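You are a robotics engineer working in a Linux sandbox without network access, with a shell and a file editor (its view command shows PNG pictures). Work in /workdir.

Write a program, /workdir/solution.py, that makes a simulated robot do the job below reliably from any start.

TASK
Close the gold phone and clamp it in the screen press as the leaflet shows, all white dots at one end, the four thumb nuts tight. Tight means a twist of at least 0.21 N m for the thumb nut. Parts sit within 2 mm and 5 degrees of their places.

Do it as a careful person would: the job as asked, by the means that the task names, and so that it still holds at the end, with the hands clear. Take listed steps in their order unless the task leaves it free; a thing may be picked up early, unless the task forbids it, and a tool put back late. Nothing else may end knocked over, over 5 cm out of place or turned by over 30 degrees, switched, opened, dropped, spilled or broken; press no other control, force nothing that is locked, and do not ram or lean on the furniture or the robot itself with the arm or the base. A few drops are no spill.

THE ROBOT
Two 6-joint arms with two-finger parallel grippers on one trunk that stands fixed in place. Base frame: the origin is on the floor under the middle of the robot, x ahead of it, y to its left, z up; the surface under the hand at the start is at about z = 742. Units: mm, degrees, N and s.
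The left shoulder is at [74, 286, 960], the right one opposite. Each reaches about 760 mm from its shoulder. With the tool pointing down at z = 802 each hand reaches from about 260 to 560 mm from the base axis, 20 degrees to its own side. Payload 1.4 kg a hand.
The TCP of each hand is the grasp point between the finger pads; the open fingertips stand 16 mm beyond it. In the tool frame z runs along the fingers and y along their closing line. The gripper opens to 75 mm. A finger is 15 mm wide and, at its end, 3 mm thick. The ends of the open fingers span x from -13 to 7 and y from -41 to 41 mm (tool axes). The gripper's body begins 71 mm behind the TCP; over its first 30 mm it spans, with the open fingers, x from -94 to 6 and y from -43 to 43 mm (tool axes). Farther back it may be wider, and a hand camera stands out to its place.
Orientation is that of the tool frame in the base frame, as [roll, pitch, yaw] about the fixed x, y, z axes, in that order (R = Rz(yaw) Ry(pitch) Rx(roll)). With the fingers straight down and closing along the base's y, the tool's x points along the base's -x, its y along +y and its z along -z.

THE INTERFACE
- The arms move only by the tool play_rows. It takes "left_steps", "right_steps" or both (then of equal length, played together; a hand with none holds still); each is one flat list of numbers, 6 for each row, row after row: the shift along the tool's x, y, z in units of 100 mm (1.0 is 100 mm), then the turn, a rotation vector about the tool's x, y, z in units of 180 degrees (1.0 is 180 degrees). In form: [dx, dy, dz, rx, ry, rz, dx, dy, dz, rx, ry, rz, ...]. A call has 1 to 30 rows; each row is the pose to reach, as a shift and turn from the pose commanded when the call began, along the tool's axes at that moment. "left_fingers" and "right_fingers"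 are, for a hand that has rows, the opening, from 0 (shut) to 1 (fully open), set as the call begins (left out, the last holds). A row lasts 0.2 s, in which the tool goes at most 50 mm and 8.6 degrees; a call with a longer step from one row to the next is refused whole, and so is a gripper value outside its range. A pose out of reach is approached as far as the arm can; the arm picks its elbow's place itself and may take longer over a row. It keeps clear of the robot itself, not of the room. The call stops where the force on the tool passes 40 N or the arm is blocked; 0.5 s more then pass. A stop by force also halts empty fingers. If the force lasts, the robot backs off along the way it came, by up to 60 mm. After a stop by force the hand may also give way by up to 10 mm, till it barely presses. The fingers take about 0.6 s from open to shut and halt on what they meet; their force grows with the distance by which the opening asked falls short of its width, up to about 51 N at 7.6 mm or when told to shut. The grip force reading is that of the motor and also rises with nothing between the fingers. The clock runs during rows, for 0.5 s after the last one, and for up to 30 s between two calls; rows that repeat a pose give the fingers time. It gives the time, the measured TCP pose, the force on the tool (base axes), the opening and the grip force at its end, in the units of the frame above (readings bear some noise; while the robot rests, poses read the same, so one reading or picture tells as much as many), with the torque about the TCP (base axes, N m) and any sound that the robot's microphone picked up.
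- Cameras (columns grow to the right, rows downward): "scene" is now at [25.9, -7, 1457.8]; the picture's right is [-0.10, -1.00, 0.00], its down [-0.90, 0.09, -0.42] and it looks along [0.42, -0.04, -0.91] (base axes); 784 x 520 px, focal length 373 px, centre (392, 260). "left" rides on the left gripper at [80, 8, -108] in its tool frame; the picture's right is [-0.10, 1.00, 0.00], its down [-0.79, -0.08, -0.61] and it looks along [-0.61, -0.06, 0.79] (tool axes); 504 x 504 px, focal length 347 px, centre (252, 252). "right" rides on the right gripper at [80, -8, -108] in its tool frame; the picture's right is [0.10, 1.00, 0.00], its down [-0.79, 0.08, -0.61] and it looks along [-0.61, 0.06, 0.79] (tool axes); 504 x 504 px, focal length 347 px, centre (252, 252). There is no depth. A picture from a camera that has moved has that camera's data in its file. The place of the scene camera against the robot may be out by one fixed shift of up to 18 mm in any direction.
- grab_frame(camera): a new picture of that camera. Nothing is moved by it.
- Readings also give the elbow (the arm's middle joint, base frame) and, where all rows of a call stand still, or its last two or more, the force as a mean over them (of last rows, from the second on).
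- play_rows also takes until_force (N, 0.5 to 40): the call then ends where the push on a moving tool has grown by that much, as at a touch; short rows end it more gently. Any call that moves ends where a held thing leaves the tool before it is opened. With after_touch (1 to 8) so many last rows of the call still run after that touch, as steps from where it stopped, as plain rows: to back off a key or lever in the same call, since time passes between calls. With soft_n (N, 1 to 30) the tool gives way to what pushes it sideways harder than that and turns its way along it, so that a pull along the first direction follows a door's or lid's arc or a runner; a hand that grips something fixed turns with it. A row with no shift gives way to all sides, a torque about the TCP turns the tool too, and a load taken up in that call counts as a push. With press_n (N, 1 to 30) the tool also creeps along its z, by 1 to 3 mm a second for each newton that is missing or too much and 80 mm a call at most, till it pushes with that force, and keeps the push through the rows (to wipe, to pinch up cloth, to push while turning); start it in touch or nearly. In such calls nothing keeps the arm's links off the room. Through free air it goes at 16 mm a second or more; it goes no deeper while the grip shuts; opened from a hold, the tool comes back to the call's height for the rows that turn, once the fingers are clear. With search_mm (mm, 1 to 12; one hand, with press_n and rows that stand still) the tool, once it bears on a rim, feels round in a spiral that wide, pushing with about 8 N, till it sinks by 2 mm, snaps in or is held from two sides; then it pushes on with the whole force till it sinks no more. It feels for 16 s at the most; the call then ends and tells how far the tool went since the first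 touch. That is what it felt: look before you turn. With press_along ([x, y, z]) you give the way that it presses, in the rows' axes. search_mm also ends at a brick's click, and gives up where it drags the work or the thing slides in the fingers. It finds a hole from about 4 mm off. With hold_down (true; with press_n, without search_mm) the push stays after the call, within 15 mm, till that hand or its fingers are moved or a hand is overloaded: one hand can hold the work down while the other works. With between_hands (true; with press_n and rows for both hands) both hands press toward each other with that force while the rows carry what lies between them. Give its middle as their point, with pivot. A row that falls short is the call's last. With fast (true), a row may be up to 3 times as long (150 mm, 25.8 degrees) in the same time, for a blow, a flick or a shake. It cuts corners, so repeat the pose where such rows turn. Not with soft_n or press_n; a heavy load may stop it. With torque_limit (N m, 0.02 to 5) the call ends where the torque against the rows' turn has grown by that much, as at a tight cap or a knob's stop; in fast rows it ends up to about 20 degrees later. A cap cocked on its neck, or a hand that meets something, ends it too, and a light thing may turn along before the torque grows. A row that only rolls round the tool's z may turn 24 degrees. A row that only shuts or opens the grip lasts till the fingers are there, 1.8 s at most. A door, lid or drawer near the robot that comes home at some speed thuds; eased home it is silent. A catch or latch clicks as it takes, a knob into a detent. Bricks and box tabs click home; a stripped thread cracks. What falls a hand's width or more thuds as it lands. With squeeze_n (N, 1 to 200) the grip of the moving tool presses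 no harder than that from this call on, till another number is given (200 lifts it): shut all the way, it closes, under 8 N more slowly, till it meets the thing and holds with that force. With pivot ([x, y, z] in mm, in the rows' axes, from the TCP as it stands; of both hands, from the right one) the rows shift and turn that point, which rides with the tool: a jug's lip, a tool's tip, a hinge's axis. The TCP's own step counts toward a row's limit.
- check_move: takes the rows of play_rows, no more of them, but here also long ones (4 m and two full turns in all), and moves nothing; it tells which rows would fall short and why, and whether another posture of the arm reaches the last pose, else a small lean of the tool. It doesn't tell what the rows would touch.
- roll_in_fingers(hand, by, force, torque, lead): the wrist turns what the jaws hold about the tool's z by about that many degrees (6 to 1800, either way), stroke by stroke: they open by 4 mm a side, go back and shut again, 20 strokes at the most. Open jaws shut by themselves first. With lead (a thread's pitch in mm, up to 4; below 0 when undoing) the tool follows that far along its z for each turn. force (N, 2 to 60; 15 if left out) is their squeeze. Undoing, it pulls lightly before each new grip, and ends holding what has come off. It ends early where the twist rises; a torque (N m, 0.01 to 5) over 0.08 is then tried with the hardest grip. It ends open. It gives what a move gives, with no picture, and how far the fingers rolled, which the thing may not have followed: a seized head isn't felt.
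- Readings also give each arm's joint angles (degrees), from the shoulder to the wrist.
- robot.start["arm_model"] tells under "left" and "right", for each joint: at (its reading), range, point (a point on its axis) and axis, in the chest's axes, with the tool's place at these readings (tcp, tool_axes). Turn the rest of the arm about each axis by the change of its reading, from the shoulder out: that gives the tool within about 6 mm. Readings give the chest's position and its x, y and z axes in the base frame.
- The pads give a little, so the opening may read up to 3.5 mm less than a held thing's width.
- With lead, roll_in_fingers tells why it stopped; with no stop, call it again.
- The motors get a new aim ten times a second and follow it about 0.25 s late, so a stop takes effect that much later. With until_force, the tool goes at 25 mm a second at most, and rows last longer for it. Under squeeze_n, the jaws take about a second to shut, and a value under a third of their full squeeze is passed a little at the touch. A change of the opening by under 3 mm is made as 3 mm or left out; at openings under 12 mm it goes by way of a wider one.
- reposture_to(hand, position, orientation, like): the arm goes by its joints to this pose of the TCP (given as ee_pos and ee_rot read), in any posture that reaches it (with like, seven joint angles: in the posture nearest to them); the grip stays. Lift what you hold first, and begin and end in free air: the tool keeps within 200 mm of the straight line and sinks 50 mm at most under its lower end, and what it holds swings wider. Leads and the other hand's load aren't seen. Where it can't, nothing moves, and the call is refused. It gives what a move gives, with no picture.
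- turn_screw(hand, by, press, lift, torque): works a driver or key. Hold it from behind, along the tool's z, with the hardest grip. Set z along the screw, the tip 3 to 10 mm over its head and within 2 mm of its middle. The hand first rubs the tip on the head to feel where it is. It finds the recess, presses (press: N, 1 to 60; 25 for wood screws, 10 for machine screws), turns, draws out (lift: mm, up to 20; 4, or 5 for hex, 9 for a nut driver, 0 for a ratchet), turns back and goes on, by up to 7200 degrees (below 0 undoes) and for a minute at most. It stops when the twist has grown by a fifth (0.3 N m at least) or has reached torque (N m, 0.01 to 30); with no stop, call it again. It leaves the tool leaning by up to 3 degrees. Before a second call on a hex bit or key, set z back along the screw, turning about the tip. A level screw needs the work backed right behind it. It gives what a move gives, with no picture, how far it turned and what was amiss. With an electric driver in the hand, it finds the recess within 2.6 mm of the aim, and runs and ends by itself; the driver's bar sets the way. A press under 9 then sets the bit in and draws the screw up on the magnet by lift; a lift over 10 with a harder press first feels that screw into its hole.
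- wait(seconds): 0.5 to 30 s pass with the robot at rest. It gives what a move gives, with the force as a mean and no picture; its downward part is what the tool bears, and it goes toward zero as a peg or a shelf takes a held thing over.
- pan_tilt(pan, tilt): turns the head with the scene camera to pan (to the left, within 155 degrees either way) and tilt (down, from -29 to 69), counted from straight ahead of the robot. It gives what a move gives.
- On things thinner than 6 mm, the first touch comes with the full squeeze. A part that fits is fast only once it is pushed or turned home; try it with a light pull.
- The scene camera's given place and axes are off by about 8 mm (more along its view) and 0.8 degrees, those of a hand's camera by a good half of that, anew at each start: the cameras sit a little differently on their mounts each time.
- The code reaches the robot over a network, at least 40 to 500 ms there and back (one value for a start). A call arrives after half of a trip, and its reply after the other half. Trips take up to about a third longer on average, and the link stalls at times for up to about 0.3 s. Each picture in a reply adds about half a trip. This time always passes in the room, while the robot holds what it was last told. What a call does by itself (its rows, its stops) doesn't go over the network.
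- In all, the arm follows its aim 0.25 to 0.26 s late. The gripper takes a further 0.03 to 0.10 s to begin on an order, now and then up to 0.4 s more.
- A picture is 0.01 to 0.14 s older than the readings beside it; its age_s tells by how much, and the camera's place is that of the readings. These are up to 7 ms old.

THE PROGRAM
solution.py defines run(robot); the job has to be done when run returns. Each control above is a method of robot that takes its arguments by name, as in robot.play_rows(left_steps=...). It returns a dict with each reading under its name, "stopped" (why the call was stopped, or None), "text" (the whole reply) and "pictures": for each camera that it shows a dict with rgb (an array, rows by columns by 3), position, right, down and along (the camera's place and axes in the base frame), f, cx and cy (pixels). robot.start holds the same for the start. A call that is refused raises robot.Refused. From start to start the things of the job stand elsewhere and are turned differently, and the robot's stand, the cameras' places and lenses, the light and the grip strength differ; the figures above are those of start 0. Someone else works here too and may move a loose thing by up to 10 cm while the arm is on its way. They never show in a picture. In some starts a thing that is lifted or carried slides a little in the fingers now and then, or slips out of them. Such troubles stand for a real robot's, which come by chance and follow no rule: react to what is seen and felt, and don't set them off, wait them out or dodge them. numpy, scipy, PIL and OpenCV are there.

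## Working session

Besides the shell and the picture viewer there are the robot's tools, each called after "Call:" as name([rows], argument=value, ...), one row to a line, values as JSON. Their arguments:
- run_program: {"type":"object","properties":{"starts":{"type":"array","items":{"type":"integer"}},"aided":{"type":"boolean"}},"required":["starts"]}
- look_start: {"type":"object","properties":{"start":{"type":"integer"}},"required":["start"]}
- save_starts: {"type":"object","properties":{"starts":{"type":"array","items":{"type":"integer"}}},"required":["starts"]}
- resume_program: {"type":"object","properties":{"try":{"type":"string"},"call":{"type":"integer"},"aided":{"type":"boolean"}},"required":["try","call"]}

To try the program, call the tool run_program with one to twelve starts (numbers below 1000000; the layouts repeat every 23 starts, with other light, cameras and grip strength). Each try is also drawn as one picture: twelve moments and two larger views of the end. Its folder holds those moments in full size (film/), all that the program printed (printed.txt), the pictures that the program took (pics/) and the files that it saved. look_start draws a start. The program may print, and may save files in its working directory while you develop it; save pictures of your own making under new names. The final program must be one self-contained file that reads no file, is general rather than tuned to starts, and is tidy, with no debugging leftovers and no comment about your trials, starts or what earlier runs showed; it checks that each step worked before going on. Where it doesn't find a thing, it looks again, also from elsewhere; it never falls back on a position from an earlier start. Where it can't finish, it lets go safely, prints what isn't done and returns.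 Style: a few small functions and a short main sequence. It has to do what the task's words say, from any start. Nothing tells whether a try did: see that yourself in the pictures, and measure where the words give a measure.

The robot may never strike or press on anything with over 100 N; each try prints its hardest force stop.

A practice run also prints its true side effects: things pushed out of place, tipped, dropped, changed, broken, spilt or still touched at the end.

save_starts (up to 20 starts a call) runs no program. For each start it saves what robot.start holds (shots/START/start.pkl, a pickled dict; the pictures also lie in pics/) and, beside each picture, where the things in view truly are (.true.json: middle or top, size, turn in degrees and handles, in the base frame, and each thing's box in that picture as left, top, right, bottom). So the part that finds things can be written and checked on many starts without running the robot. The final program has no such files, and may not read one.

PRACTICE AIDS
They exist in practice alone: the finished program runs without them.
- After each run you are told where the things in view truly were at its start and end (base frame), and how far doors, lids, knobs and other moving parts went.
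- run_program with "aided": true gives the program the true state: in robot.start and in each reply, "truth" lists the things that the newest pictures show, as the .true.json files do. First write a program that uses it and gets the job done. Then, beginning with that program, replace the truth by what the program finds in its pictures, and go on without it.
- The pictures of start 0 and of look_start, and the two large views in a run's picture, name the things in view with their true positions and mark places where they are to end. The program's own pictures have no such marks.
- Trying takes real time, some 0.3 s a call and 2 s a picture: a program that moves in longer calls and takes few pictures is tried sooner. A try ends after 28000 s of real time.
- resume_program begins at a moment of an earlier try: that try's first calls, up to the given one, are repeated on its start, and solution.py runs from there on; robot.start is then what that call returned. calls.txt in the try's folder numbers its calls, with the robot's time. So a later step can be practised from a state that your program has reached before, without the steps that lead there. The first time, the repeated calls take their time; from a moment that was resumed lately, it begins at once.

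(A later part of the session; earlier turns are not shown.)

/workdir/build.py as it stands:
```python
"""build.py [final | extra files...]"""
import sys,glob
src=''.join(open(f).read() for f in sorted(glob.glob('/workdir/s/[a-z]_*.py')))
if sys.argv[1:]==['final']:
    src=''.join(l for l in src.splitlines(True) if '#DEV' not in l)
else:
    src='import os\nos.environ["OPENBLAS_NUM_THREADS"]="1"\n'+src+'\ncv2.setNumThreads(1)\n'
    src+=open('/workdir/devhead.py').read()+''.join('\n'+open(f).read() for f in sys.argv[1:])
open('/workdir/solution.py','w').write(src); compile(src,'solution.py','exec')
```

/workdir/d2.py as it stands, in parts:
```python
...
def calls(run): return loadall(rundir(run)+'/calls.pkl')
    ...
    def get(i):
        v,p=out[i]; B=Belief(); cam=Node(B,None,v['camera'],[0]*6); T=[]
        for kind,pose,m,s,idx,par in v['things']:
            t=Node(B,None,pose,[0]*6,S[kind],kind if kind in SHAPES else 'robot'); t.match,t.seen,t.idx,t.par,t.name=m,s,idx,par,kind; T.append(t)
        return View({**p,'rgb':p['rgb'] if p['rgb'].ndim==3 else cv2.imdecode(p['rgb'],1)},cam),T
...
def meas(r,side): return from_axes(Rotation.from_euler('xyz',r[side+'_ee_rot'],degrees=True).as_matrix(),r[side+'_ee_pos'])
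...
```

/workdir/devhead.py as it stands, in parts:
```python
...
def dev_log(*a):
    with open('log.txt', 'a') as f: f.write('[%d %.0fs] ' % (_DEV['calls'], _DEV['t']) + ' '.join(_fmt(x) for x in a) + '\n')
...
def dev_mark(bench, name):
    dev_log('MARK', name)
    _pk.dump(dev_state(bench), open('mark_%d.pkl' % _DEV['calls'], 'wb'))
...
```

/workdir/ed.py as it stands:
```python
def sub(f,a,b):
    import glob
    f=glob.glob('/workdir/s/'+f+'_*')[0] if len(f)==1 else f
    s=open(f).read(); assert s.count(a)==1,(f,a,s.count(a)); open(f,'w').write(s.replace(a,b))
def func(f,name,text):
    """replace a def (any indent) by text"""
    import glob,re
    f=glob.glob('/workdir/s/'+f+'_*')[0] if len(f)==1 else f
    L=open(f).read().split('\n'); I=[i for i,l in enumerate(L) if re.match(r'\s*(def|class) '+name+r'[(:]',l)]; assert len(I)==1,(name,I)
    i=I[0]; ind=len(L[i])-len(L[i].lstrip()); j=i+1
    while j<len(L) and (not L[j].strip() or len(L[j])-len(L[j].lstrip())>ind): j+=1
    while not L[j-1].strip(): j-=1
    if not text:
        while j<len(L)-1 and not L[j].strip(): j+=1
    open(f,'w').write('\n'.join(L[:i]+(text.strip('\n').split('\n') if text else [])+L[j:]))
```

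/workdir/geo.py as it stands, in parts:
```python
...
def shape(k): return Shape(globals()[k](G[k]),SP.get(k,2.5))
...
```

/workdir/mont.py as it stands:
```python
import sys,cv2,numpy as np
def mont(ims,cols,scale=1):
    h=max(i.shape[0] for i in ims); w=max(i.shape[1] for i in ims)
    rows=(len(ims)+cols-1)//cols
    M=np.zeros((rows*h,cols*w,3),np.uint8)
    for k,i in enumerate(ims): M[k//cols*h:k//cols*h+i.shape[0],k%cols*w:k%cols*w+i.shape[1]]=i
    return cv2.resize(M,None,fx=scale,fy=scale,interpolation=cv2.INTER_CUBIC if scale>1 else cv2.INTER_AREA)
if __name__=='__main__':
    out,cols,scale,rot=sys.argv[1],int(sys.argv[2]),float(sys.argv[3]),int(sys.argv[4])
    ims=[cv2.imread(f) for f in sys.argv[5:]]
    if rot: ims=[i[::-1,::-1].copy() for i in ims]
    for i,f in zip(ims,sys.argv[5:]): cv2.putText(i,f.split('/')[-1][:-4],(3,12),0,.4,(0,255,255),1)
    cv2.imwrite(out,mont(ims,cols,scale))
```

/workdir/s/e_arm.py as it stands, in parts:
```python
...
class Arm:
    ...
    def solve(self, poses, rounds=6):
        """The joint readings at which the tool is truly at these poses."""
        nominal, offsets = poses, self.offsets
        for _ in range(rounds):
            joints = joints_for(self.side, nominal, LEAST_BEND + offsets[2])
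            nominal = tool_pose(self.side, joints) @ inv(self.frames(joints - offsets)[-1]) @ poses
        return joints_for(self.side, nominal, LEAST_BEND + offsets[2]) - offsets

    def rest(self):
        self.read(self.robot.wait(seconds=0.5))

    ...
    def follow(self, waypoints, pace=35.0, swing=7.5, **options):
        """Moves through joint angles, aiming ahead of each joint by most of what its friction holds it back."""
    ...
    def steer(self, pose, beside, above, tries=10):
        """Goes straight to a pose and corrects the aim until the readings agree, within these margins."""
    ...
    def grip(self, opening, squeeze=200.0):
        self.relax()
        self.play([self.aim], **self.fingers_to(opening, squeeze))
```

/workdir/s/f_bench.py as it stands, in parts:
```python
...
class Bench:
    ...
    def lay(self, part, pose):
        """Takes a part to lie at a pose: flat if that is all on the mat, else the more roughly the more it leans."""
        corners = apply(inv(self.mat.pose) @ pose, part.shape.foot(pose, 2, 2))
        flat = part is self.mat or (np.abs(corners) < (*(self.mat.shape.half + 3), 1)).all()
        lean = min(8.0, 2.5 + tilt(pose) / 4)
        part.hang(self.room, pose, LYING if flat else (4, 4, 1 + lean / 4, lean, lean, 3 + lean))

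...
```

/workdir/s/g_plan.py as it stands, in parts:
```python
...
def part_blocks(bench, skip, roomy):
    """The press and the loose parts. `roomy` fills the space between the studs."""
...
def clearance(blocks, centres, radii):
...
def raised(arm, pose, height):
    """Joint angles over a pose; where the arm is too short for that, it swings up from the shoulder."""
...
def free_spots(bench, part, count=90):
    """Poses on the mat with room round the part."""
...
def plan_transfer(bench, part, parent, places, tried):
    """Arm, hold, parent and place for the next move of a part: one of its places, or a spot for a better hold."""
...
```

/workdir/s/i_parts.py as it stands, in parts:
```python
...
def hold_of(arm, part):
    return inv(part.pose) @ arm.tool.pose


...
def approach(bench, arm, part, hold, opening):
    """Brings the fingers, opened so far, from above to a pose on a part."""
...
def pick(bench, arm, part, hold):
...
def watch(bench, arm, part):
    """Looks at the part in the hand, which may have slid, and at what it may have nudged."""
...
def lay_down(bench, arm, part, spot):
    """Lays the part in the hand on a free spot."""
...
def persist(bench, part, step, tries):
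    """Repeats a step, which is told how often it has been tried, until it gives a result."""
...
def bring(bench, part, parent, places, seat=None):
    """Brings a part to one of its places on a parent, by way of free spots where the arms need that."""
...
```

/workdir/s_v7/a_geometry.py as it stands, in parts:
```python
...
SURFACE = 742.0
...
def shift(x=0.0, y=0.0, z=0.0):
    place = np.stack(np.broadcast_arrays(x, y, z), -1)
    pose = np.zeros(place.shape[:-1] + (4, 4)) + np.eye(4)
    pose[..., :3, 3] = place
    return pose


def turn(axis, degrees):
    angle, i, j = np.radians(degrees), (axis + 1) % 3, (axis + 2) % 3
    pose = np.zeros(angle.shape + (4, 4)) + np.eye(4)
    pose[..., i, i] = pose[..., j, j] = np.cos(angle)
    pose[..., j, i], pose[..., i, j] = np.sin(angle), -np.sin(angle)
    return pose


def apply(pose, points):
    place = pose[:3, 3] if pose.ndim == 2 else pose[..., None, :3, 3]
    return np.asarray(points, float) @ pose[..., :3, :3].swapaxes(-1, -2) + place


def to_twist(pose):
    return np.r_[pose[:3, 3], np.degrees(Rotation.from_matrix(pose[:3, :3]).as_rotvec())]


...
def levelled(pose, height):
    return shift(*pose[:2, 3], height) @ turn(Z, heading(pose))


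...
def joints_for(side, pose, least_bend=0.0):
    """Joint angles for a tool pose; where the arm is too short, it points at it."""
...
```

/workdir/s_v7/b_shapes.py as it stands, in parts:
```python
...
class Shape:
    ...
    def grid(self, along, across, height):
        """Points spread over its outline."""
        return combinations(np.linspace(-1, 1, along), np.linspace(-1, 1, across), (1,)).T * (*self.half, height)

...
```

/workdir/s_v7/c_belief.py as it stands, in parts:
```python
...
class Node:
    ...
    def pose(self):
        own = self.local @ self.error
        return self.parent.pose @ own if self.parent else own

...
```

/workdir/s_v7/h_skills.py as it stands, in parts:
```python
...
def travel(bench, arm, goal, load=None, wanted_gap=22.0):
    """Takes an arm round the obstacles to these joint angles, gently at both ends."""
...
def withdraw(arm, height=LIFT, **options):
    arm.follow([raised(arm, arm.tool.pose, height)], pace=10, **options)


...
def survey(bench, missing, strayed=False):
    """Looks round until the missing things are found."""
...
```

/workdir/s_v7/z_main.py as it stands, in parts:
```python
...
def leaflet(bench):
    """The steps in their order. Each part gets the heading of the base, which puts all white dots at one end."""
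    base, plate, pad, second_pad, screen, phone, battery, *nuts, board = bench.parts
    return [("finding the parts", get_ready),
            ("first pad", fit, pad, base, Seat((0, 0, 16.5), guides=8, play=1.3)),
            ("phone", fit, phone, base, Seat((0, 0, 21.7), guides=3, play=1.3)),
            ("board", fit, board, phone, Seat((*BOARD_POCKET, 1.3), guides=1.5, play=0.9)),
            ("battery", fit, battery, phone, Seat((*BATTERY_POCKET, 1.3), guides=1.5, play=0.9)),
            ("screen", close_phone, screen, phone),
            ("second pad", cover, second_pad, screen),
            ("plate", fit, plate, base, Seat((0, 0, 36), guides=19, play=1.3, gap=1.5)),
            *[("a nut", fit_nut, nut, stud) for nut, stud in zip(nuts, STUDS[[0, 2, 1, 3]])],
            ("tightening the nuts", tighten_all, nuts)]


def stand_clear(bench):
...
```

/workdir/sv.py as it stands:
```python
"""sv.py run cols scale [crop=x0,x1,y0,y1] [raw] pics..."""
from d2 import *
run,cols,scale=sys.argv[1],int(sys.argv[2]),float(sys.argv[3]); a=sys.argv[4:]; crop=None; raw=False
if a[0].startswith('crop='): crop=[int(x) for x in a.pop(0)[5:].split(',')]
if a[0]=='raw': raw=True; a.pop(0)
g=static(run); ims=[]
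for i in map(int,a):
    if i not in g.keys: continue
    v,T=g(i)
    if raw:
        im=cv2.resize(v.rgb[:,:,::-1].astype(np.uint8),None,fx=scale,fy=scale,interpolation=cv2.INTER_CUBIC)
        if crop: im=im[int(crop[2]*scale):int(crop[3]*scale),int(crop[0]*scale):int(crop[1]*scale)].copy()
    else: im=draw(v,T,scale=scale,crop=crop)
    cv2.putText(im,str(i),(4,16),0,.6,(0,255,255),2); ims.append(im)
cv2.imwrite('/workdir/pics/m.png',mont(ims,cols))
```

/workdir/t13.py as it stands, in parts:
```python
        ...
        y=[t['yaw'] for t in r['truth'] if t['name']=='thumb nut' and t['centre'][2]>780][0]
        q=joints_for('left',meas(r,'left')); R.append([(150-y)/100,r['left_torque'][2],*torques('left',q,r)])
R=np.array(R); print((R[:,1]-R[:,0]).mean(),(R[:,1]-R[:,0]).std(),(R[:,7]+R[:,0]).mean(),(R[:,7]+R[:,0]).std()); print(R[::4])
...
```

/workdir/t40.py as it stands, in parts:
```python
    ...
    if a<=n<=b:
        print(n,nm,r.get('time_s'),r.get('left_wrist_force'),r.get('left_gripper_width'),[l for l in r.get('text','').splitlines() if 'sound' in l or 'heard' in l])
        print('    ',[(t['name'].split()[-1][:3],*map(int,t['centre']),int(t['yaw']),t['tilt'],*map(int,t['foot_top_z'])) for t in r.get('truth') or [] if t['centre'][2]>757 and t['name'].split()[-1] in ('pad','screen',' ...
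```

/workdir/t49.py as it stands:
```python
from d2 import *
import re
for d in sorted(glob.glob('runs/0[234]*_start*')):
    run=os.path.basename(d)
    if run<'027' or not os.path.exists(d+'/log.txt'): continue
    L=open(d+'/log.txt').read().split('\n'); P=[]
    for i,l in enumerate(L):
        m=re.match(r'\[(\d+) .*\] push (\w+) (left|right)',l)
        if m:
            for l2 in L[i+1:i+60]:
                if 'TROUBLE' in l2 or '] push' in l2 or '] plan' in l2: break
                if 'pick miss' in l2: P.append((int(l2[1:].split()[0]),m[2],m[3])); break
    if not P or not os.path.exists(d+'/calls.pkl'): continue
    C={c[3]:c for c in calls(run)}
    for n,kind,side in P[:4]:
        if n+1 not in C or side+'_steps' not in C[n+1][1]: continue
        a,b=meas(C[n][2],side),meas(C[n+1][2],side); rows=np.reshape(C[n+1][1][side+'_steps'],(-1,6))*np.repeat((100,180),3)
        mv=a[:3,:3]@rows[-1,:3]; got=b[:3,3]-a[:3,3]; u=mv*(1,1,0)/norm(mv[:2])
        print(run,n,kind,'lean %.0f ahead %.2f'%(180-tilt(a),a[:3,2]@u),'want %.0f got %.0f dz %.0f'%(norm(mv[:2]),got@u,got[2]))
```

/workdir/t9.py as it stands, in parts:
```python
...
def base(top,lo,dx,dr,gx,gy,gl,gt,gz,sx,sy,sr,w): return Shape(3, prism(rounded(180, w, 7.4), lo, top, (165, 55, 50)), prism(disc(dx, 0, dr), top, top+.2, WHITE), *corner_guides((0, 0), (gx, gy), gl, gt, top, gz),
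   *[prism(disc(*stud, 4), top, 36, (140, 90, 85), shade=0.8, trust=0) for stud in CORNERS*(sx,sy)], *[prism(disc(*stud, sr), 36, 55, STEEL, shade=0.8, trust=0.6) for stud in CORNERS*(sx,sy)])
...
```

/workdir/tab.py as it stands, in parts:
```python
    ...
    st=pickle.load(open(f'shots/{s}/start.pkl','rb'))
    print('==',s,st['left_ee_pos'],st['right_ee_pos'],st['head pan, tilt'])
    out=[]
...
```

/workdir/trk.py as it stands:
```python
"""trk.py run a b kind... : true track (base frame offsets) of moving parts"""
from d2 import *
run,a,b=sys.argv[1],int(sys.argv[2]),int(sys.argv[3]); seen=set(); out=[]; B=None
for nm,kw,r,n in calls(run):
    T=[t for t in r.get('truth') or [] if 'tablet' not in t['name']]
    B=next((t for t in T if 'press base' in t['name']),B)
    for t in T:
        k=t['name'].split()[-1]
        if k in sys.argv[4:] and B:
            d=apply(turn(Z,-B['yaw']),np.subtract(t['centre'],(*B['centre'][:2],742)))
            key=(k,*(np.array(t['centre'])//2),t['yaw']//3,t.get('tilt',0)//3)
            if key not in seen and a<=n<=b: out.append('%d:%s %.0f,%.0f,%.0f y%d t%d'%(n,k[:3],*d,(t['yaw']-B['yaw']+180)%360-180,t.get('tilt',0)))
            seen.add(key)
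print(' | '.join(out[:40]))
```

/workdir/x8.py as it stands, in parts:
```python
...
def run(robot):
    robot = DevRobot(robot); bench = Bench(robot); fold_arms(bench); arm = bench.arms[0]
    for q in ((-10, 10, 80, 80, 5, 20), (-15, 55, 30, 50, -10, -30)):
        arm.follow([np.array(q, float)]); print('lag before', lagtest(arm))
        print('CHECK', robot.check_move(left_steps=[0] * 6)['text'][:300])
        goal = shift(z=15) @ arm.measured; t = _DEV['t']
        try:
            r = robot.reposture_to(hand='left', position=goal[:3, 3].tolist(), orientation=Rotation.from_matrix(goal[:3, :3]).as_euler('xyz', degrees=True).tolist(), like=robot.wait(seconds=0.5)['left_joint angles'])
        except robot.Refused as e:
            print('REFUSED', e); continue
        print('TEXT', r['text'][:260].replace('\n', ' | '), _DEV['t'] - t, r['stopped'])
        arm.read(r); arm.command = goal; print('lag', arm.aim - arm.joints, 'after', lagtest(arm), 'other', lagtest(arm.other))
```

```bash
cd /workdir && grep "plan \|push\|misfit\|MARK\|TROU\|STOP\|found\|route" runs/045_start80/log.txt | cut -c1-190 | head -70; python3 trk.py 045_start80 0 999 pad 2>&1 | tail -3; grep -n reposture runs/045_start80/calls.txt | cut -c1-300
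```

```text
[334 494s] route 10.00 0.00 16.10 [52.54 16.1 ]
[338 501s] found pad [420.46 127.44 742.01] -45.67 0.00 1.00 1.92 3
[338 501s] push pad left -3.65 4.99 0.00 [71.09 27.94 -2.  ] [-34.83   3.46  -0.  ] -51.60 15.00 [-30.  44.  85.  37.   3. 105.]
[339 516s] route 6.00 0.00 15.14 [15.14 43.34]
[342 522s] route 10.00 1.30 0.42 [42.53  0.42]
[352 537s] route 32.00 0.00 15.52 [15.52 16.29]
[356 544s] found pad [412.06 132.46 742.  ] -47.09 0.00 1.00 1.96 3
[356 544s] MARK pushed
[356 544s] push pad left -5.42 5.43 0.00 [-77.22  33.09  -2.  ] [  2.19 -42.94  -0.  ] -41.16 47.00 [ -9.  28. 144. -38.   3. -39.]
[357 562s] route 6.00 0.00 15.89 [15.89 43.34]
[360 567s] route 10.00 1.30 5.77 [45.04  5.77]
[369 581s] STOPPED stopped in row 12 (left hand): the force on the tool passed its limit at 43 N (the readings are from after the stop); the commanded pose is now the measured one
[369 581s] TROUBLE the left arm: stopped in row 12 (left hand): the force on the tool passed its limit at 43 N (the readings are from after the stop); the commanded pose is now the measured 
[369 581s] MARK trouble
[372 585s] push pad left -5.46 5.47 0.00 [-77.22  33.09  -1.97] [  1.99 -42.95  -0.  ] -41.43 47.00 [ -9.  28. 144. -38.   3. -39.]
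[375 603s] route 15.00 0.70 1.95 [ 1.95 43.35]
[378 607s] route 10.00 1.30 7.18 [45.73  7.18]
[388 623s] route 3.00 0.00 -2.35 [-2.35 16.06]
[392 628s] MARK pushed
[392 628s] push pad left -4.45 4.59 0.00 [71.09 27.94 -2.03] [-34.72   4.45  -0.  ] -53.23 15.00 [-31.  45.  82.  40.   3.  80.]
[393 644s] route 6.00 0.00 15.48 [15.48 44.04]
[396 650s] route 10.00 1.30 4.22 [43.38  4.22]
[406 666s] route 32.00 0.00 16.72 [17.79 16.72]
[410 673s] found pad [403.67 136.27 742.  ] -48.05 0.00 1.00 1.98 3
[410 673s] MARK pushed
[410 673s] push pad left -6.40 6.54 0.36 [-77.22  12.86  -2.  ] [  1.46 -42.98  -0.  ] -37.62 47.00 [-20.  25. 147. -38.  -3.  -5.]
[411 692s] route 6.00 0.00 17.16 [17.16 54.09]
[414 697s] route 6.00 1.30 21.15 [52.4  21.15]
[424 712s] route 0.00 0.00 0.20 [18.48 16.46]
[428 718s] MARK pushed
[428 718s] push pad right -6.29 6.41 0.00 [-80.69  27.07  -1.96] [ 16.05 -39.89  -0.  ] -47.56 35.00 [60. 56. 66. 21. 14. 86.]
[429 735s] route 22.00 1.30 31.23 [43.57 31.23]
[432 740s] route 3.00 1.30 5.74 [31.79  5.74]
[443 758s] route 3.00 1.90 9.26 [ 9.26 43.83]
[447 764s] found pad [408.68 117.86 742.01] -48.94 0.00 1.00 2.01 3
[447 764s] MARK pushed
[447 764s] plan pad left direct off -2 az 180 lean 8 0.01 0.03 0.04 [-30.  43.  84.  46.   1.  16.] [-18.  51.  60.  62.   2.  25.]
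[448 768s] route 6.00 0.00 16.89 [16.89 46.64]
[450 772s] route 6.00 1.90 -0.45 [48.76 -0.45]
[457 781s] route 10.00 0.70 6.68 [6.68 7.  ]
[471 798s]   misfit pad [-0.6   0.33  1.5   0.49  0.33 -0.09] 0.97
[474 802s]   misfit pad [-0.31  0.36 -0.02  0.09  0.04 -0.1 ] 0.98
[474 802s] MARK pad
[477 806s] route 15.00 0.00 15.92 [21.05 15.92]
[481 812s] MARK end
0:pad -15,-91,2 y1 t0 | 0:pad -1,1,18 y0 t0 | 351:pad -24,-94,2 y-1 t0 | 352:pad -25,-94,2 y-1 t0 | 371:pad 0,0,18 y0 t0 | 405:pad -35,-96,2 y-3 t0 | 406:pad -36,-97,2 y-3 t0 | 442:pad -20,-105,2 y-4 t0 | 455:pad -20,-106,3 y-4 t0 | 457:pad -23,-106,29 y-4 t1 | 458:pad -1,-3,65 y0 t1 | 460:pad 1,-1,37 y0 t0 | 462:pad 1,-1,34 y0 t0 | 464:pad -1,-1,34 y0 t1 | 466:pad 3,1,36 y0 t1 | 468:pad 1,1,34 y0 t1 | 470:pad -1,1,34 y0 t1 | 472:pad 0,0,33 y0 t0
334:334 494.5 s reposture_to
375:375 602.7 s reposture_to
```

```bash
cd /workdir && python3 - <<'EOF' 2>&1 | tail -30
import sys; sys.path.insert(0,'/workdir')
from d2 import *
for name,kw,r,n in calls('045_start80'):
    if n in (362,368,369,370,371,386,387,388,422,423,424) and 'left_ee_pos' in r:
        rows=np.reshape(kw.get('left_steps',[0]*6),(-1,6))*np.repeat((100,180),3)
        print(n,len(rows),(meas(r,'left')[:3,:3]@rows[-1,:3]).round(),r['left_ee_pos'],joints_for('left',meas(r,'left')).round(1),r['left_wrist_force'],r['left_torque'])
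EOF
python3 sv.py 045_start80 2 1.3 77 79 2>&1 | tail -3; grep -n "pic " runs/045_start80/log.txt | cut -c1-30 | head -14
```

```text
368 3 [0. 0. 0.] [379.5, 212.6, 755.3] [ -8.3  28.7 144.5 -40.6   4.4 -39.3] [-5.8, 3.8, 11.7] [0.05, 0.11, -0.04]
369 12 [ 11. -40.   4.] [382.3, 208.5, 757.9] [-16.3  27.4 144.7 -40.  -11.3 -43.5] [-0.5, 0.1, 0.0] [0.04, -0.01, 0.0]
370 1 [0. 0. 0.] [381.6, 207.5, 757.2] [-16.3  27.5 144.7 -39.9 -10.8 -43.6] [-2.0, 1.1, 1.2] [0.02, -0.08, 0.06]
371 5 [-1. -1.  9.] [379.1, 205.7, 762.0] [-15.9  25.2 144.9 -37.3  -9.3 -43.6] [1.1, -0.2, -2.8] [0.03, -0.04, 0.02]
386 3 [-1.  2. -1.] [379.3, 212.7, 755.3] [ -8.8  28.5 144.6 -40.5   3.3 -39.2] [-3.5, 1.3, 9.4] [0.01, 0.11, -0.01]
387 12 [  8. -42.   5.] [381.3, 201.1, 756.5] [-16.7  27.7 144.2 -39.2  -9.7 -44.3] [-12.3, 9.1, 14.1] [0.1, -0.1, 0.14]
388 4 [-2. 24. 42.] [383.3, 204.1, 790.2] [-16.4  15.8 144.1 -27.7 -10.3 -44.2] [1.3, 0.1, -4.1] [-0.05, -0.05, 0.02]
422 3 [ 1. -0.  0.] [352.8, 198.6, 755.1] [-20.1  23.6 147.  -36.7  -3.2  -5. ] [-11.8, 4.5, 17.7] [0.01, 0.08, -0.03]
423 12 [ -0. -38.   0.] [353.8, 189.0, 756.5] [-28.4  24.4 145.3 -35.1 -17.   -9. ] [-9.6, 7.5, 13.6] [0.12, -0.02, 0.02]
424 4 [-2. 24. 42.] [353.5, 191.9, 788.4] [-28.1  12.6 145.2 -23.2 -17.1  -8.4] [0.4, 0.3, -3.4] [0.01, -0.06, -0.02]
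2:[338 501s]   pic 72 mat:0.78
6:[338 501s]   pic 72 mat:0.78
10:[341 521s]   pic 73 mat:0.8
12:[344 524s]   pic 74 robot:0
21:[356 544s]   pic 75 mat:0.7
25:[356 544s]   pic 75 mat:0.7
30:[359 565s]   pic 76 mat:0.4
32:[362 570s]   pic 77 robot:0
46:[377 606s]   pic 78 mat:0.3
48:[380 610s]   pic 79 robot:0
57:[392 628s]   pic 80 mat:0.7
58:[392 628s]   pic 80 mat:0.7
63:[395 649s]   pic 81 mat:0.9
65:[398 653s]   pic 82 robot:0
```

View /workdir/runs/045_start80/film.png

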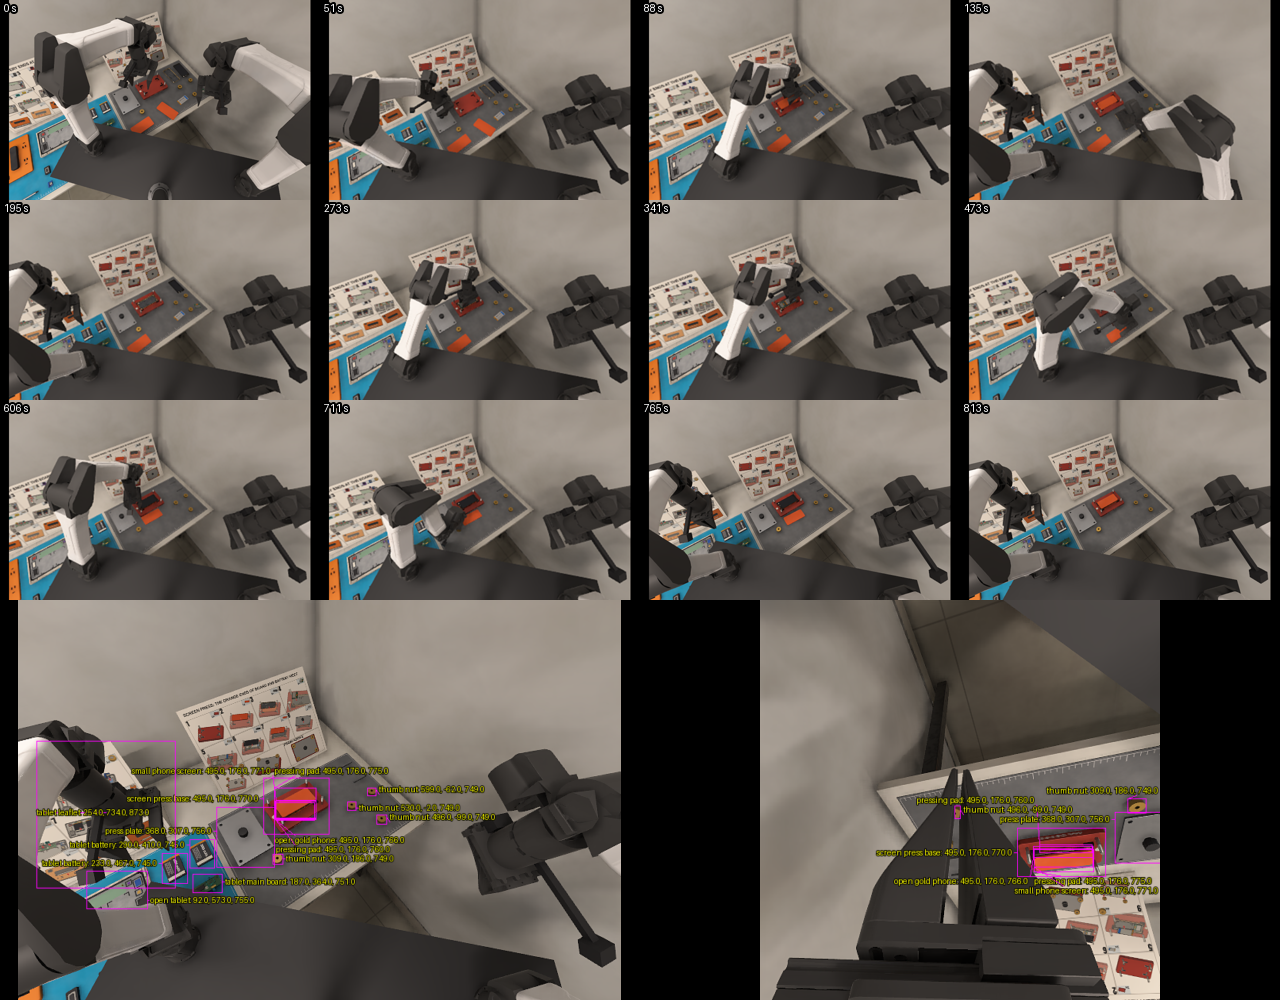

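```bash
cd /workdir && cat > /tmp/e.py <<'EOF'
from ed import *
func('i','push','''
def push(bench, part, arm, start, move):
    """Pushes a part with the shut fingertips and finds it again. A folded arm is stiff, so it only skims the mat."""
    approach(bench, arm, part, start, 3)
    before, height = part.pose, np.interp(arm.joints[2], (60, 100), (-4, 2.5))
    arm.follow(arm.solve(shift(*np.outer(move, (0.1, 0.4, 0.7, 1, 0.9))) @ shift(z=height) @ before @ start), pace=5)
    withdraw(arm)
    survey(bench, [part], strayed=True)
    if norm((part.pose - before)[:3, 3]) < 4:
        bench.vain_pushes.append(apply(before @ start, (0, 0, 16)))
    dev_mark(bench, "pushed")  #DEV
''')
EOF
PYTHONPATH=. python3 /tmp/e.py; python3 build.py
```

```text
(no output)
```

Call:
resume_program(try="044_start80", call=329, aided=true)

```text
start 80: the program ran to its end; ended at 571 s after 62 calls; force stops 0; side effects: none; picture: runs/046_start80/film.png
truly, at the start (base frame, mm): screen press base middle [494.0, 177.0, 770.0], turned -46.0 degrees; pressing pad middle [229.0, 161.0, 744.0], turned -41.0 degrees; open gold phone middle [619.0, 70.0, 745.0], turned 49.0 degrees; small logic board middle [537.0, -143.0, 744.0], turned 17.0 degrees; narrow silver battery middle [444.0, -35.0, 744.0], turned -38.0 degrees; small phone screen middle [674.0, 11.0, 751.0], turned 44.0 degrees; pressing pad middle [352.0, 44.0, 744.0], turned -115.0 degrees; press plate middle [368.0, 307.0, 756.0], turned 45.0 degrees; thumb nut middle [530.0, -2.0, 749.0], turned 47.0 degrees; thumb nut middle [496.0, -99.0, 749.0], turned -145.0 degrees; thumb nut middle [599.0, -62.0, 749.0], turned 158.0 degrees; thumb nut middle [309.0, 186.0, 749.0], turned -26.0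 degrees; tablet battery middle [290.0, 410.0, 745.0], turned -45.0 degrees; tablet main board middle [187.0, 364.0, 751.0], turned -45.0 degrees; tablet battery middle [233.0, 467.0, 745.0], turned -45.0 degrees; press leaflet middle [691.0, 334.0, 873.0], turned -44.0 degrees
truly, at the end (base frame, mm): screen press base middle [494.0, 177.0, 770.0], turned -46.0 degrees; pressing pad middle [493.0, 177.0, 775.0], turned -46.0 degrees; open gold phone middle [494.0, 177.0, 766.0], turned -46.0 degrees; small phone screen middle [497.0, 180.0, 771.0], turned -46.0 degrees; pressing pad middle [494.0, 178.0, 760.0], turned -46.0 degrees; press plate middle [368.0, 307.0, 756.0], turned 45.0 degrees; thumb nut middle [530.0, -2.0, 749.0], turned 47.0 degrees; thumb nut middle [496.0, -99.0, 749.0], turned -145.0 degrees; thumb nut middle [599.0, -62.0, 749.0], turned 158.0 degrees; thumb nut middle [309.0, 186.0, 749.0], turned -26.0 degrees; tablet main board middle [187.0, 364.0, 751.0], turned -45.0 degrees; tablet battery middle [233.0, 467.0, 745.0], turned -45.0 degrees; tablet battery middle [290.0, 410.0, 745.0], turned -45.0 degrees; open tablet middle [92.0, 573.0, 755.0], turned -45.0 degrees; tablet leaflet middle [254.0, 734.0, 873.0], turned -45.0 degrees
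```

```bash
cd /workdir && grep "plan \|push\|misfit\|MARK\|TROU\|STOP\|found" runs/046_start80/log.txt | cut -c1-190 | head -40; python3 t49.py | grep ^046
```

```text
[349 517s] plan pad left direct off -2 az 180 lean 8 0.01 0.03 0.04 [-29.  40.  88.  45.   0.  11.] [-17.  50.  61.  62.   2.  25.]
[350 518s] STOPPED stopped in row 3 (left hand): the arm was blocked (hand on something outside); the commanded pose is now the measured one
[350 518s] TROUBLE the left arm: stopped in row 3 (left hand): the arm was blocked (hand on something outside); the commanded pose is now the measured one
[350 518s] MARK trouble
[353 522s] plan pad left direct off -2 az 180 lean 8 0.21 0.03 0.24 [-29.  40.  88.  45.   0.  11.] [-17.  50.  61.  62.   2.  25.]
[378 555s]   misfit pad [ 0.14 -0.75  1.61  0.05  0.27 -0.08] 0.99
[381 557s]   misfit pad [ 0.2  -0.7   1.55  0.16  0.29 -0.03] 0.99
[384 560s]   misfit pad [ 0.27 -0.99  0.3   0.69 -0.03 -0.07] 0.99
[384 560s] MARK pad
[391 571s] MARK end
```

```bash
cd /workdir && grep -v steer runs/046_start80/log.txt | cut -c1-200 | head -50; sed -n 328,356p runs/046_start80/calls.txt; python3 trk.py 046_start80 0 999 pad screen 2>&1 | tail -3
```

```text
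[331 491s] route 6.00 0.00 13.92 [13.92 22.01]
[333 494s]   pic 72 robot:0.38/34 robot:0.91/33 base:0.84/61 pad:0.02/18 pad:0.99/120 scree:0.99/13 phone:0.43/25
[346 512s]   pic 73 robot:0.28/34 robot:0.91/33 base:0.87/66 pad:0.15/101 scree:0.89/10 phone:0.46/21
[346 512s]   pic 73 robot:0.26/31 robot:0.90/34 base:0.77/72 pad:0.99/113 phone:0.83/10
[346 512s]   second look [np.float64(0.15302663360069427), np.float64(0.865001554213425)] [np.float64(0.988373521543264), np.float64(0.7715968584641564)]
[349 517s] plan pad left direct off -2 az 180 lean 8 0.01 0.03 0.04 [-29.  40.  88.  45.   0.  11.] [-17.  50.  61.  62.   2.  25.]
[350 518s] STOPPED stopped in row 3 (left hand): the arm was blocked (hand on something outside); the commanded pose is now the measured one
[350 518s] TEXT left hand out of reach, approached as far as the arm can: row 3 (row 3: joint 4 at its end (1 is at the shoulder); short by 4.0 mm and 2.0 degrees)
[350 518s] TROUBLE the left arm: stopped in row 3 (left hand): the arm was blocked (hand on something outside); the commanded pose is now the measured one
[350 518s] MARK trouble
[353 522s] plan pad left direct off -2 az 180 lean 8 0.21 0.03 0.24 [-29.  40.  88.  45.   0.  11.] [-17.  50.  61.  62.   2.  25.]
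[354 524s] vantage 0.03 320.00 0.00 100.00 0.00
[356 526s] route 6.00 0.70 -22.99 [-22.99  46.89]
[358 529s]   pic 74 mat:0.71/8 robot:0.93/44 robot:0.91/42 base:0.79/239 pad:0.64/28 pad:1.00/145 scree:0.80/97 phone:0.37/56 nut:1.00/73
[358 529s] route 6.00 1.90 3.87 [49.71  3.87]
[360 532s]   pic 75 robot:0.74/46 robot:0.91/41 base:0.89/125 pad:0.14/9 pad:1.00/137 scree:0.72/15 phone:0.45/42
[367 542s]   pick miss [-0.34 -0.39 -0.42  0.31 -0.33 -0.14]
[368 543s]   grip pad 57.80 57.10
[369 543s]   pic 76 robot:0.38/34 robot:0.88/33 base:0.90/59 pad:0.99/120 scree:1.00/6 phone:0.48/30
[369 543s]   held [-0.24  0.11 -0.3   0.22  0.12  0.09] 0.99
[370 545s] route 22.00 0.70 7.00 [8.76 7.  ]
[372 549s]   pic 77 mat:0.82/7 robot:0.70/40 robot:0.88/38 base:0.87/136 pad:0.95/117 scree:0.58/49 phone:0.58/27
[374 551s]   pic 78 robot:0.58/40 robot:0.93/40 base:0.87/134 pad:0.36/18 pad:0.98/120 scree:0.83/24 phone:0.41/26
[378 555s]   pic 79 robot:0.58/34 robot:0.94/40 base:0.86/134 pad:0.47/15 pad:0.99/120 scree:0.53/23 phone:0.49/25
[378 555s]   misfit pad [ 0.14 -0.75  1.61  0.05  0.27 -0.08] 0.99
[379 555s]   pic 80 robot:0.60/33 robot:0.94/40 base:0.86/134 pad:0.47/15 pad:0.99/120 scree:0.52/23 phone:0.49/25
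[381 557s]   pic 81 robot:0.58/35 robot:0.95/40 base:0.85/135 pad:0.61/11 pad:0.99/120 scree:0.52/23 phone:0.52/25
[381 557s]   misfit pad [ 0.2  -0.7   1.55  0.16  0.29 -0.03] 0.99
[384 560s]   pic 82 mat:0.83/5 robot:0.62/42 robot:0.94/47 base:0.92/164 pad:0.82/11 pad:0.99/134 scree:0.89/31 phone:0.60/25
[384 560s]   misfit pad [ 0.27 -0.99  0.3   0.69 -0.03 -0.07] 0.99
[384 560s] MARK pad
[387 565s] route 15.00 0.00 15.62 [20.67 15.62]
[391 571s] MARK end
328 483.9 s play_rows
329 487.9 s play_rows
330 489.0 s wait
331 490.9 s play_rows
332 494.4 s play_rows
333 494.5 s grab_frame
334 497.1 s play_rows
335 498.4 s play_rows
336 499.6 s play_rows
337 500.8 s play_rows
338 502.0 s play_rows
339 503.1 s play_rows
340 506.1 s play_rows
341 507.3 s play_rows
342 508.5 s play_rows
343 509.7 s play_rows
344 510.9 s play_rows
345 512.1 s play_rows
346 512.2 s grab_frame
347 513.8 s play_rows
348 515.5 s play_rows
349 516.7 s play_rows
350 518.5 s play_rows
351 519.6 s wait
352 521.2 s play_rows
353 522.4 s play_rows
354 523.8 s play_rows
355 525.4 s wait
356 526.2 s reposture_to
0:pad -2,-2,66 y0 t1 | 330:pad -3,-1,65 y0 t1 | 331:pad 3,36,72 y1 t1 | 332:pad -33,-116,8 y1 t0 | 333:scr -1,-1,29 y0 t0 | 333:pad -1,1,18 y0 t0 | 334:pad -31,-109,3 y1 t0 | 335:pad -31,-109,4 y1 t3 | 336:pad -30,-109,6 y2 t7 | 337:pad -29,-108,8 y2 t10 | 338:pad -30,-107,10 y2 t14 | 339:pad -29,-107,12 y3 t18 | 340:pad -30,-109,4 y2 t2 | 344:pad -29,-107,11 y2 t14 | 345:pad -28,-107,13 y3 t18 | 347:pad -27,-104,17 y3 t24 | 348:pad -28,-109,2 y5 t0 | 350:scr 0,0,29 y0 t0 | 352:scr -0,4,29 y0 t1 | 370:pad -31,-110,30 y5 t1 | 371:pad -3,-3,65 y0 t0 | 373:pad 1,-1,39 y0 t0 | 375:pad 0,-1,36 y0 t0 | 376:pad 1,-1,35 y0 t0 | 377:pad -1,-1,35 y0 t0 | 382:pad -1,-1,33 y0 t1
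```

```bash
cd /workdir && echo "{80:('044_start80:356',0,1)}" > resume.txt
```

```text
(no output)
```

Call:
resume_program(try="044_start80", call=356, aided=true)

```text
start 80: the program ran to its end; ended at 1104 s after 297 calls; force stops 1, the hardest at 40 N; side effects: none; picture: runs/047_start80/film.png
truly, at the start (base frame, mm): screen press base middle [494.0, 177.0, 770.0], turned -46.0 degrees; pressing pad middle [229.0, 161.0, 744.0], turned -41.0 degrees; open gold phone middle [619.0, 70.0, 745.0], turned 49.0 degrees; small logic board middle [537.0, -143.0, 744.0], turned 17.0 degrees; narrow silver battery middle [444.0, -35.0, 744.0], turned -38.0 degrees; small phone screen middle [674.0, 11.0, 751.0], turned 44.0 degrees; pressing pad middle [352.0, 44.0, 744.0], turned -115.0 degrees; press plate middle [368.0, 307.0, 756.0], turned 45.0 degrees; thumb nut middle [530.0, -2.0, 749.0], turned 47.0 degrees; thumb nut middle [496.0, -99.0, 749.0], turned -145.0 degrees; thumb nut middle [599.0, -62.0, 749.0], turned 158.0 degrees; thumb nut middle [309.0, 186.0, 749.0], turned -26.0 degrees; tablet battery middle [290.0, 410.0, 745.0], turned -45.0 degrees; tablet main board middle [187.0, 364.0, 751.0], turned -45.0 degrees; tablet battery middle [233.0, 467.0, 745.0], turned -45.0 degrees; press leaflet middle [691.0, 334.0, 873.0], turned -44.0 degrees
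truly, at the end (base frame, mm): screen press base middle [494.0, 177.0, 770.0], turned -46.0 degrees; pressing pad middle [209.0, 538.0, 760.0], turned 68.0 degrees; open gold phone middle [494.0, 177.0, 766.0], turned -46.0 degrees; small phone screen middle [495.0, 174.0, 771.0], turned -46.0 degrees; pressing pad middle [494.0, 178.0, 760.0], turned -46.0 degrees; press plate middle [274.0, 132.0, 756.0], turned 135.0 degrees; thumb nut middle [530.0, -2.0, 749.0], turned 47.0 degrees; thumb nut middle [496.0, -99.0, 749.0], turned -145.0 degrees; thumb nut middle [599.0, -62.0, 749.0], turned 158.0 degrees; thumb nut middle [398.0, 54.0, 749.0], turned -37.0 degrees; tablet main board middle [187.0, 364.0, 751.0], turned -45.0 degrees; tablet battery middle [233.0, 467.0, 745.0], turned -45.0 degrees; tablet battery middle [290.0, 410.0, 745.0], turned -45.0 degrees; open tablet middle [92.0, 573.0, 755.0], turned -45.0 degrees; tablet leaflet middle [254.0, 734.0, 873.0], turned -45.0 degrees
Stopped: the pad is not in its place. Not done: second pad
```

```bash
cd /workdir && grep "plan \|push\|misfit\|MARK\|TROU\|STOP\|found" runs/047_start80/log.txt | cut -c1-170 | head -40; python3 trk.py 047_start80 0 999 pad screen 2>&1 | tail -3 | cut -c1-600
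```

```text
[356 547s] push pad right -3.62 3.85 0.00 [-80.69  27.07  -2.  ] [ 25.94 -57.41  -0.  ] -44.74 35.00 [ 67.  60.  61.  22.  11. -72.]
[359 560s] not found pad [420.66 127.77 741.98] -45.68 0.00 0.00 1.00 37
[359 560s] TROUBLE the pad is not where it was
[359 560s] MARK trouble
[366 573s] found pad [442.25 216.69 771.93] -136.02 2.29 0.72 1.30 39
[366 573s] plan pad left direct off 2 az -0 lean 8 0.01 0.03 0.05 [-10.  39.  82.  56.  -6. -57.] [-18.  51.  60.  62.   2.  25.]
[368 579s] TROUBLE the left arm: out of reach
[368 579s] MARK trouble
[371 583s] plan pad left direct off 2 az -0 lean 8 0.20 0.03 0.25 [-10.  39.  82.  56.  -6. -57.] [-18.  51.  60.  62.   2.  25.]
[376 590s] found pad [481.67 144.66 772.34] 134.18 1.33 0.58 1.02 39
[376 590s] TROUBLE the pad is not where it was
[376 590s] MARK trouble
[379 597s] plan pad left direct off 2 az -0 lean 8 0.41 0.03 0.44 [-22.  49.  64.  59.   2.  20.] [-18.  51.  60.  63.   2.  25.]
[382 602s] not found pad [482.21 151.39 771.91] 134.02 1.34 0.50 1.00 39
[387 616s] TROUBLE the pad was not gripped
[387 616s] MARK trouble
[390 620s] plan pad left direct off 2 az -0 lean 8 0.61 0.03 0.64 [-21.  48.  66.  58.   2.  22.] [-18.  51.  60.  63.   2.  25.]
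[393 623s] not found pad [487.29 150.55 771.61] 134.31 1.46 0.39 1.00 37
[398 637s] TROUBLE the pad was not gripped
[398 637s] MARK trouble
[401 641s] push pad left -1.85 2.06 0.37 [-71.02 -27.92  -3.92] [-54.73   5.44  -0.  ] 123.66 15.00 [-24.  53.  59.  54.   3.  80.]
[404 655s] not found pad [483.65 157.42 771.16] 134.48 1.34 0.30 1.00 39
[404 655s] TROUBLE the pad is not where it was
[404 655s] MARK trouble
[411 670s] found pad [442.04 216.6  771.94] 43.87 2.00 0.72 1.29 39
[411 670s] plan pad left direct off -2 az 180 lean 8 0.01 0.03 0.05 [-10.  39.  82.  56.  -7. -57.] [-18.  51.  60.  63.   2.  25.]
[414 678s] found pad [452.67 174.66 772.84] -46.03 1.73 0.58 1.03 39
[414 678s] TROUBLE the pad is not where it was
[414 678s] MARK trouble
[417 686s] push pad none
[417 686s] plan nut left direct off -2 az 150 lean 8 0.01 0.01 0.02 [-26.  24. 117.  32.  -1.   4.] [-33.  48.  72.  52.   0.   9.]
[438 718s] plan pad left direct off -2 az 180 lean 8 0.21 0.03 0.24 [-20.  41.  78.  52.   2.  23.] [-18.  51.  60.  63.   2.  25.]
[441 722s] not found pad [454.5  179.66 772.69] -45.84 1.99 0.54 1.00 39
[446 737s] TROUBLE the pad was not gripped
[446 737s] MARK trouble
[453 747s] found pad [442.14 216.66 771.94] -136.00 2.23 0.72 1.30 39
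[453 747s] push pad right -0.64 0.94 0.87 [ 77.08 -33.1   -4.92] [42.9  3.  -0. ] -130.08 47.00 [ 67.  47.  91.  -9.   5. -84.]
[456 764s] not found pad [447.95 205.59 769.54] -133.40 6.18 0.61 1.00 39
[477 797s] found pad [441.82 216.38 771.96] -136.30 1.70 0.71 1.28 39
[477 797s] MARK pushed
0:pad -314,-104,259 y-8 t10 | 0:scr -1,-1,29 y0 t0 | 0:pad -1,1,18 y0 t0 | 357:pad -313,-104,260 y-7 t10 | 367:pad -441,57,32 y113 t66 | 368:pad -458,46,18 y114 t20 | 387:scr -1,1,29 y0 t1 | 517:scr 0,0,29 y0 t0 | 520:scr 6,1,29 y1 t1 | 522:scr 9,1,29 y2 t1 | 556:scr -1,-0,29 y0 t0 | 623:scr 3,-1,29 y0 t1
```

```bash
cd /workdir; cat > x9.py <<'EOF'
def dev_drop(bench, part):
    start = int(_os.getcwd().split('start')[-1]); rng = np.random.default_rng([start, bench.parts.index(part)])
    poses = []
    for _ in range(300):
        side = rng.integers(4); yaw = rng.choice([0, 0, 180, 90]) + rng.uniform(-4, 4)
        ext = np.abs(apply(turn(Z, yaw), part.shape.grid(2, 2, 0)))[:, 1].max() if part.kind != 'nut' else 14
        p = bench.base.pose @ turn(Z, 90.0 * side) @ shift(rng.uniform(-40, 40), (61, 90)[side % 2] + ext + 2.5, 0) @ turn(Z, yaw)
        pts = apply(p, part.shape.grid(9, 5, 1))
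        if (np.abs(apply(inv(bench.mat.pose), pts))[:, :2] < bench.mat.shape.half).all() and clearance(part_blocks(bench, part, True)[1:], pts, 0) > 4 and norm(p[:2, 3]) < norm(bench.base.pose[:2, 3]) + 20:
            poses.append(shift(z=18) @ p)
    if not poses: return dev_log('NO POSE', part.kind)
    def step(count):
        arm, hold, target, place = plan_transfer(bench, part, bench.base, inv(bench.base.pose) @ np.array(poses[:1]), [])
        pick(bench, arm, part, hold)
        if target is bench.room: return lay_down(bench, arm, part, place)
        travel(bench, arm, raised(arm, poses[0] @ hold, 45), part); watch(bench, arm, part)
        arm.steer(poses[0] @ hold_of(arm, part), 1.5, 2); arm.grip(arm.opening + 8); arm.rest()
        bench.lay(part, levelled(part.pose, SURFACE)); withdraw(arm, 45); arm.weight = 0.0
        survey(bench, [part], strayed=True); dev_log('FAULT', part.kind, to_twist(inv(bench.base.pose) @ part.pose)); dev_mark(bench, 'dropped')
        return True
    try:
        persist(bench, part, step, 4)
        bring(bench, part, bench.room, free_spots(bench, part)); dev_log('FETCHED', part.kind)
    except Trouble as e:
        dev_log('GAVE UP', part.kind, e); stand_clear(bench)
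def leaflet(bench):
    base, plate, pad, second_pad, screen, phone, battery, *nuts, board = bench.parts
    return [("finding the parts", get_ready)] + [(p.kind, dev_drop, p) for p in (pad, battery, board, nuts[0], phone)]
EOF
python3 build.py x9.py
```

```text
(no output)
```

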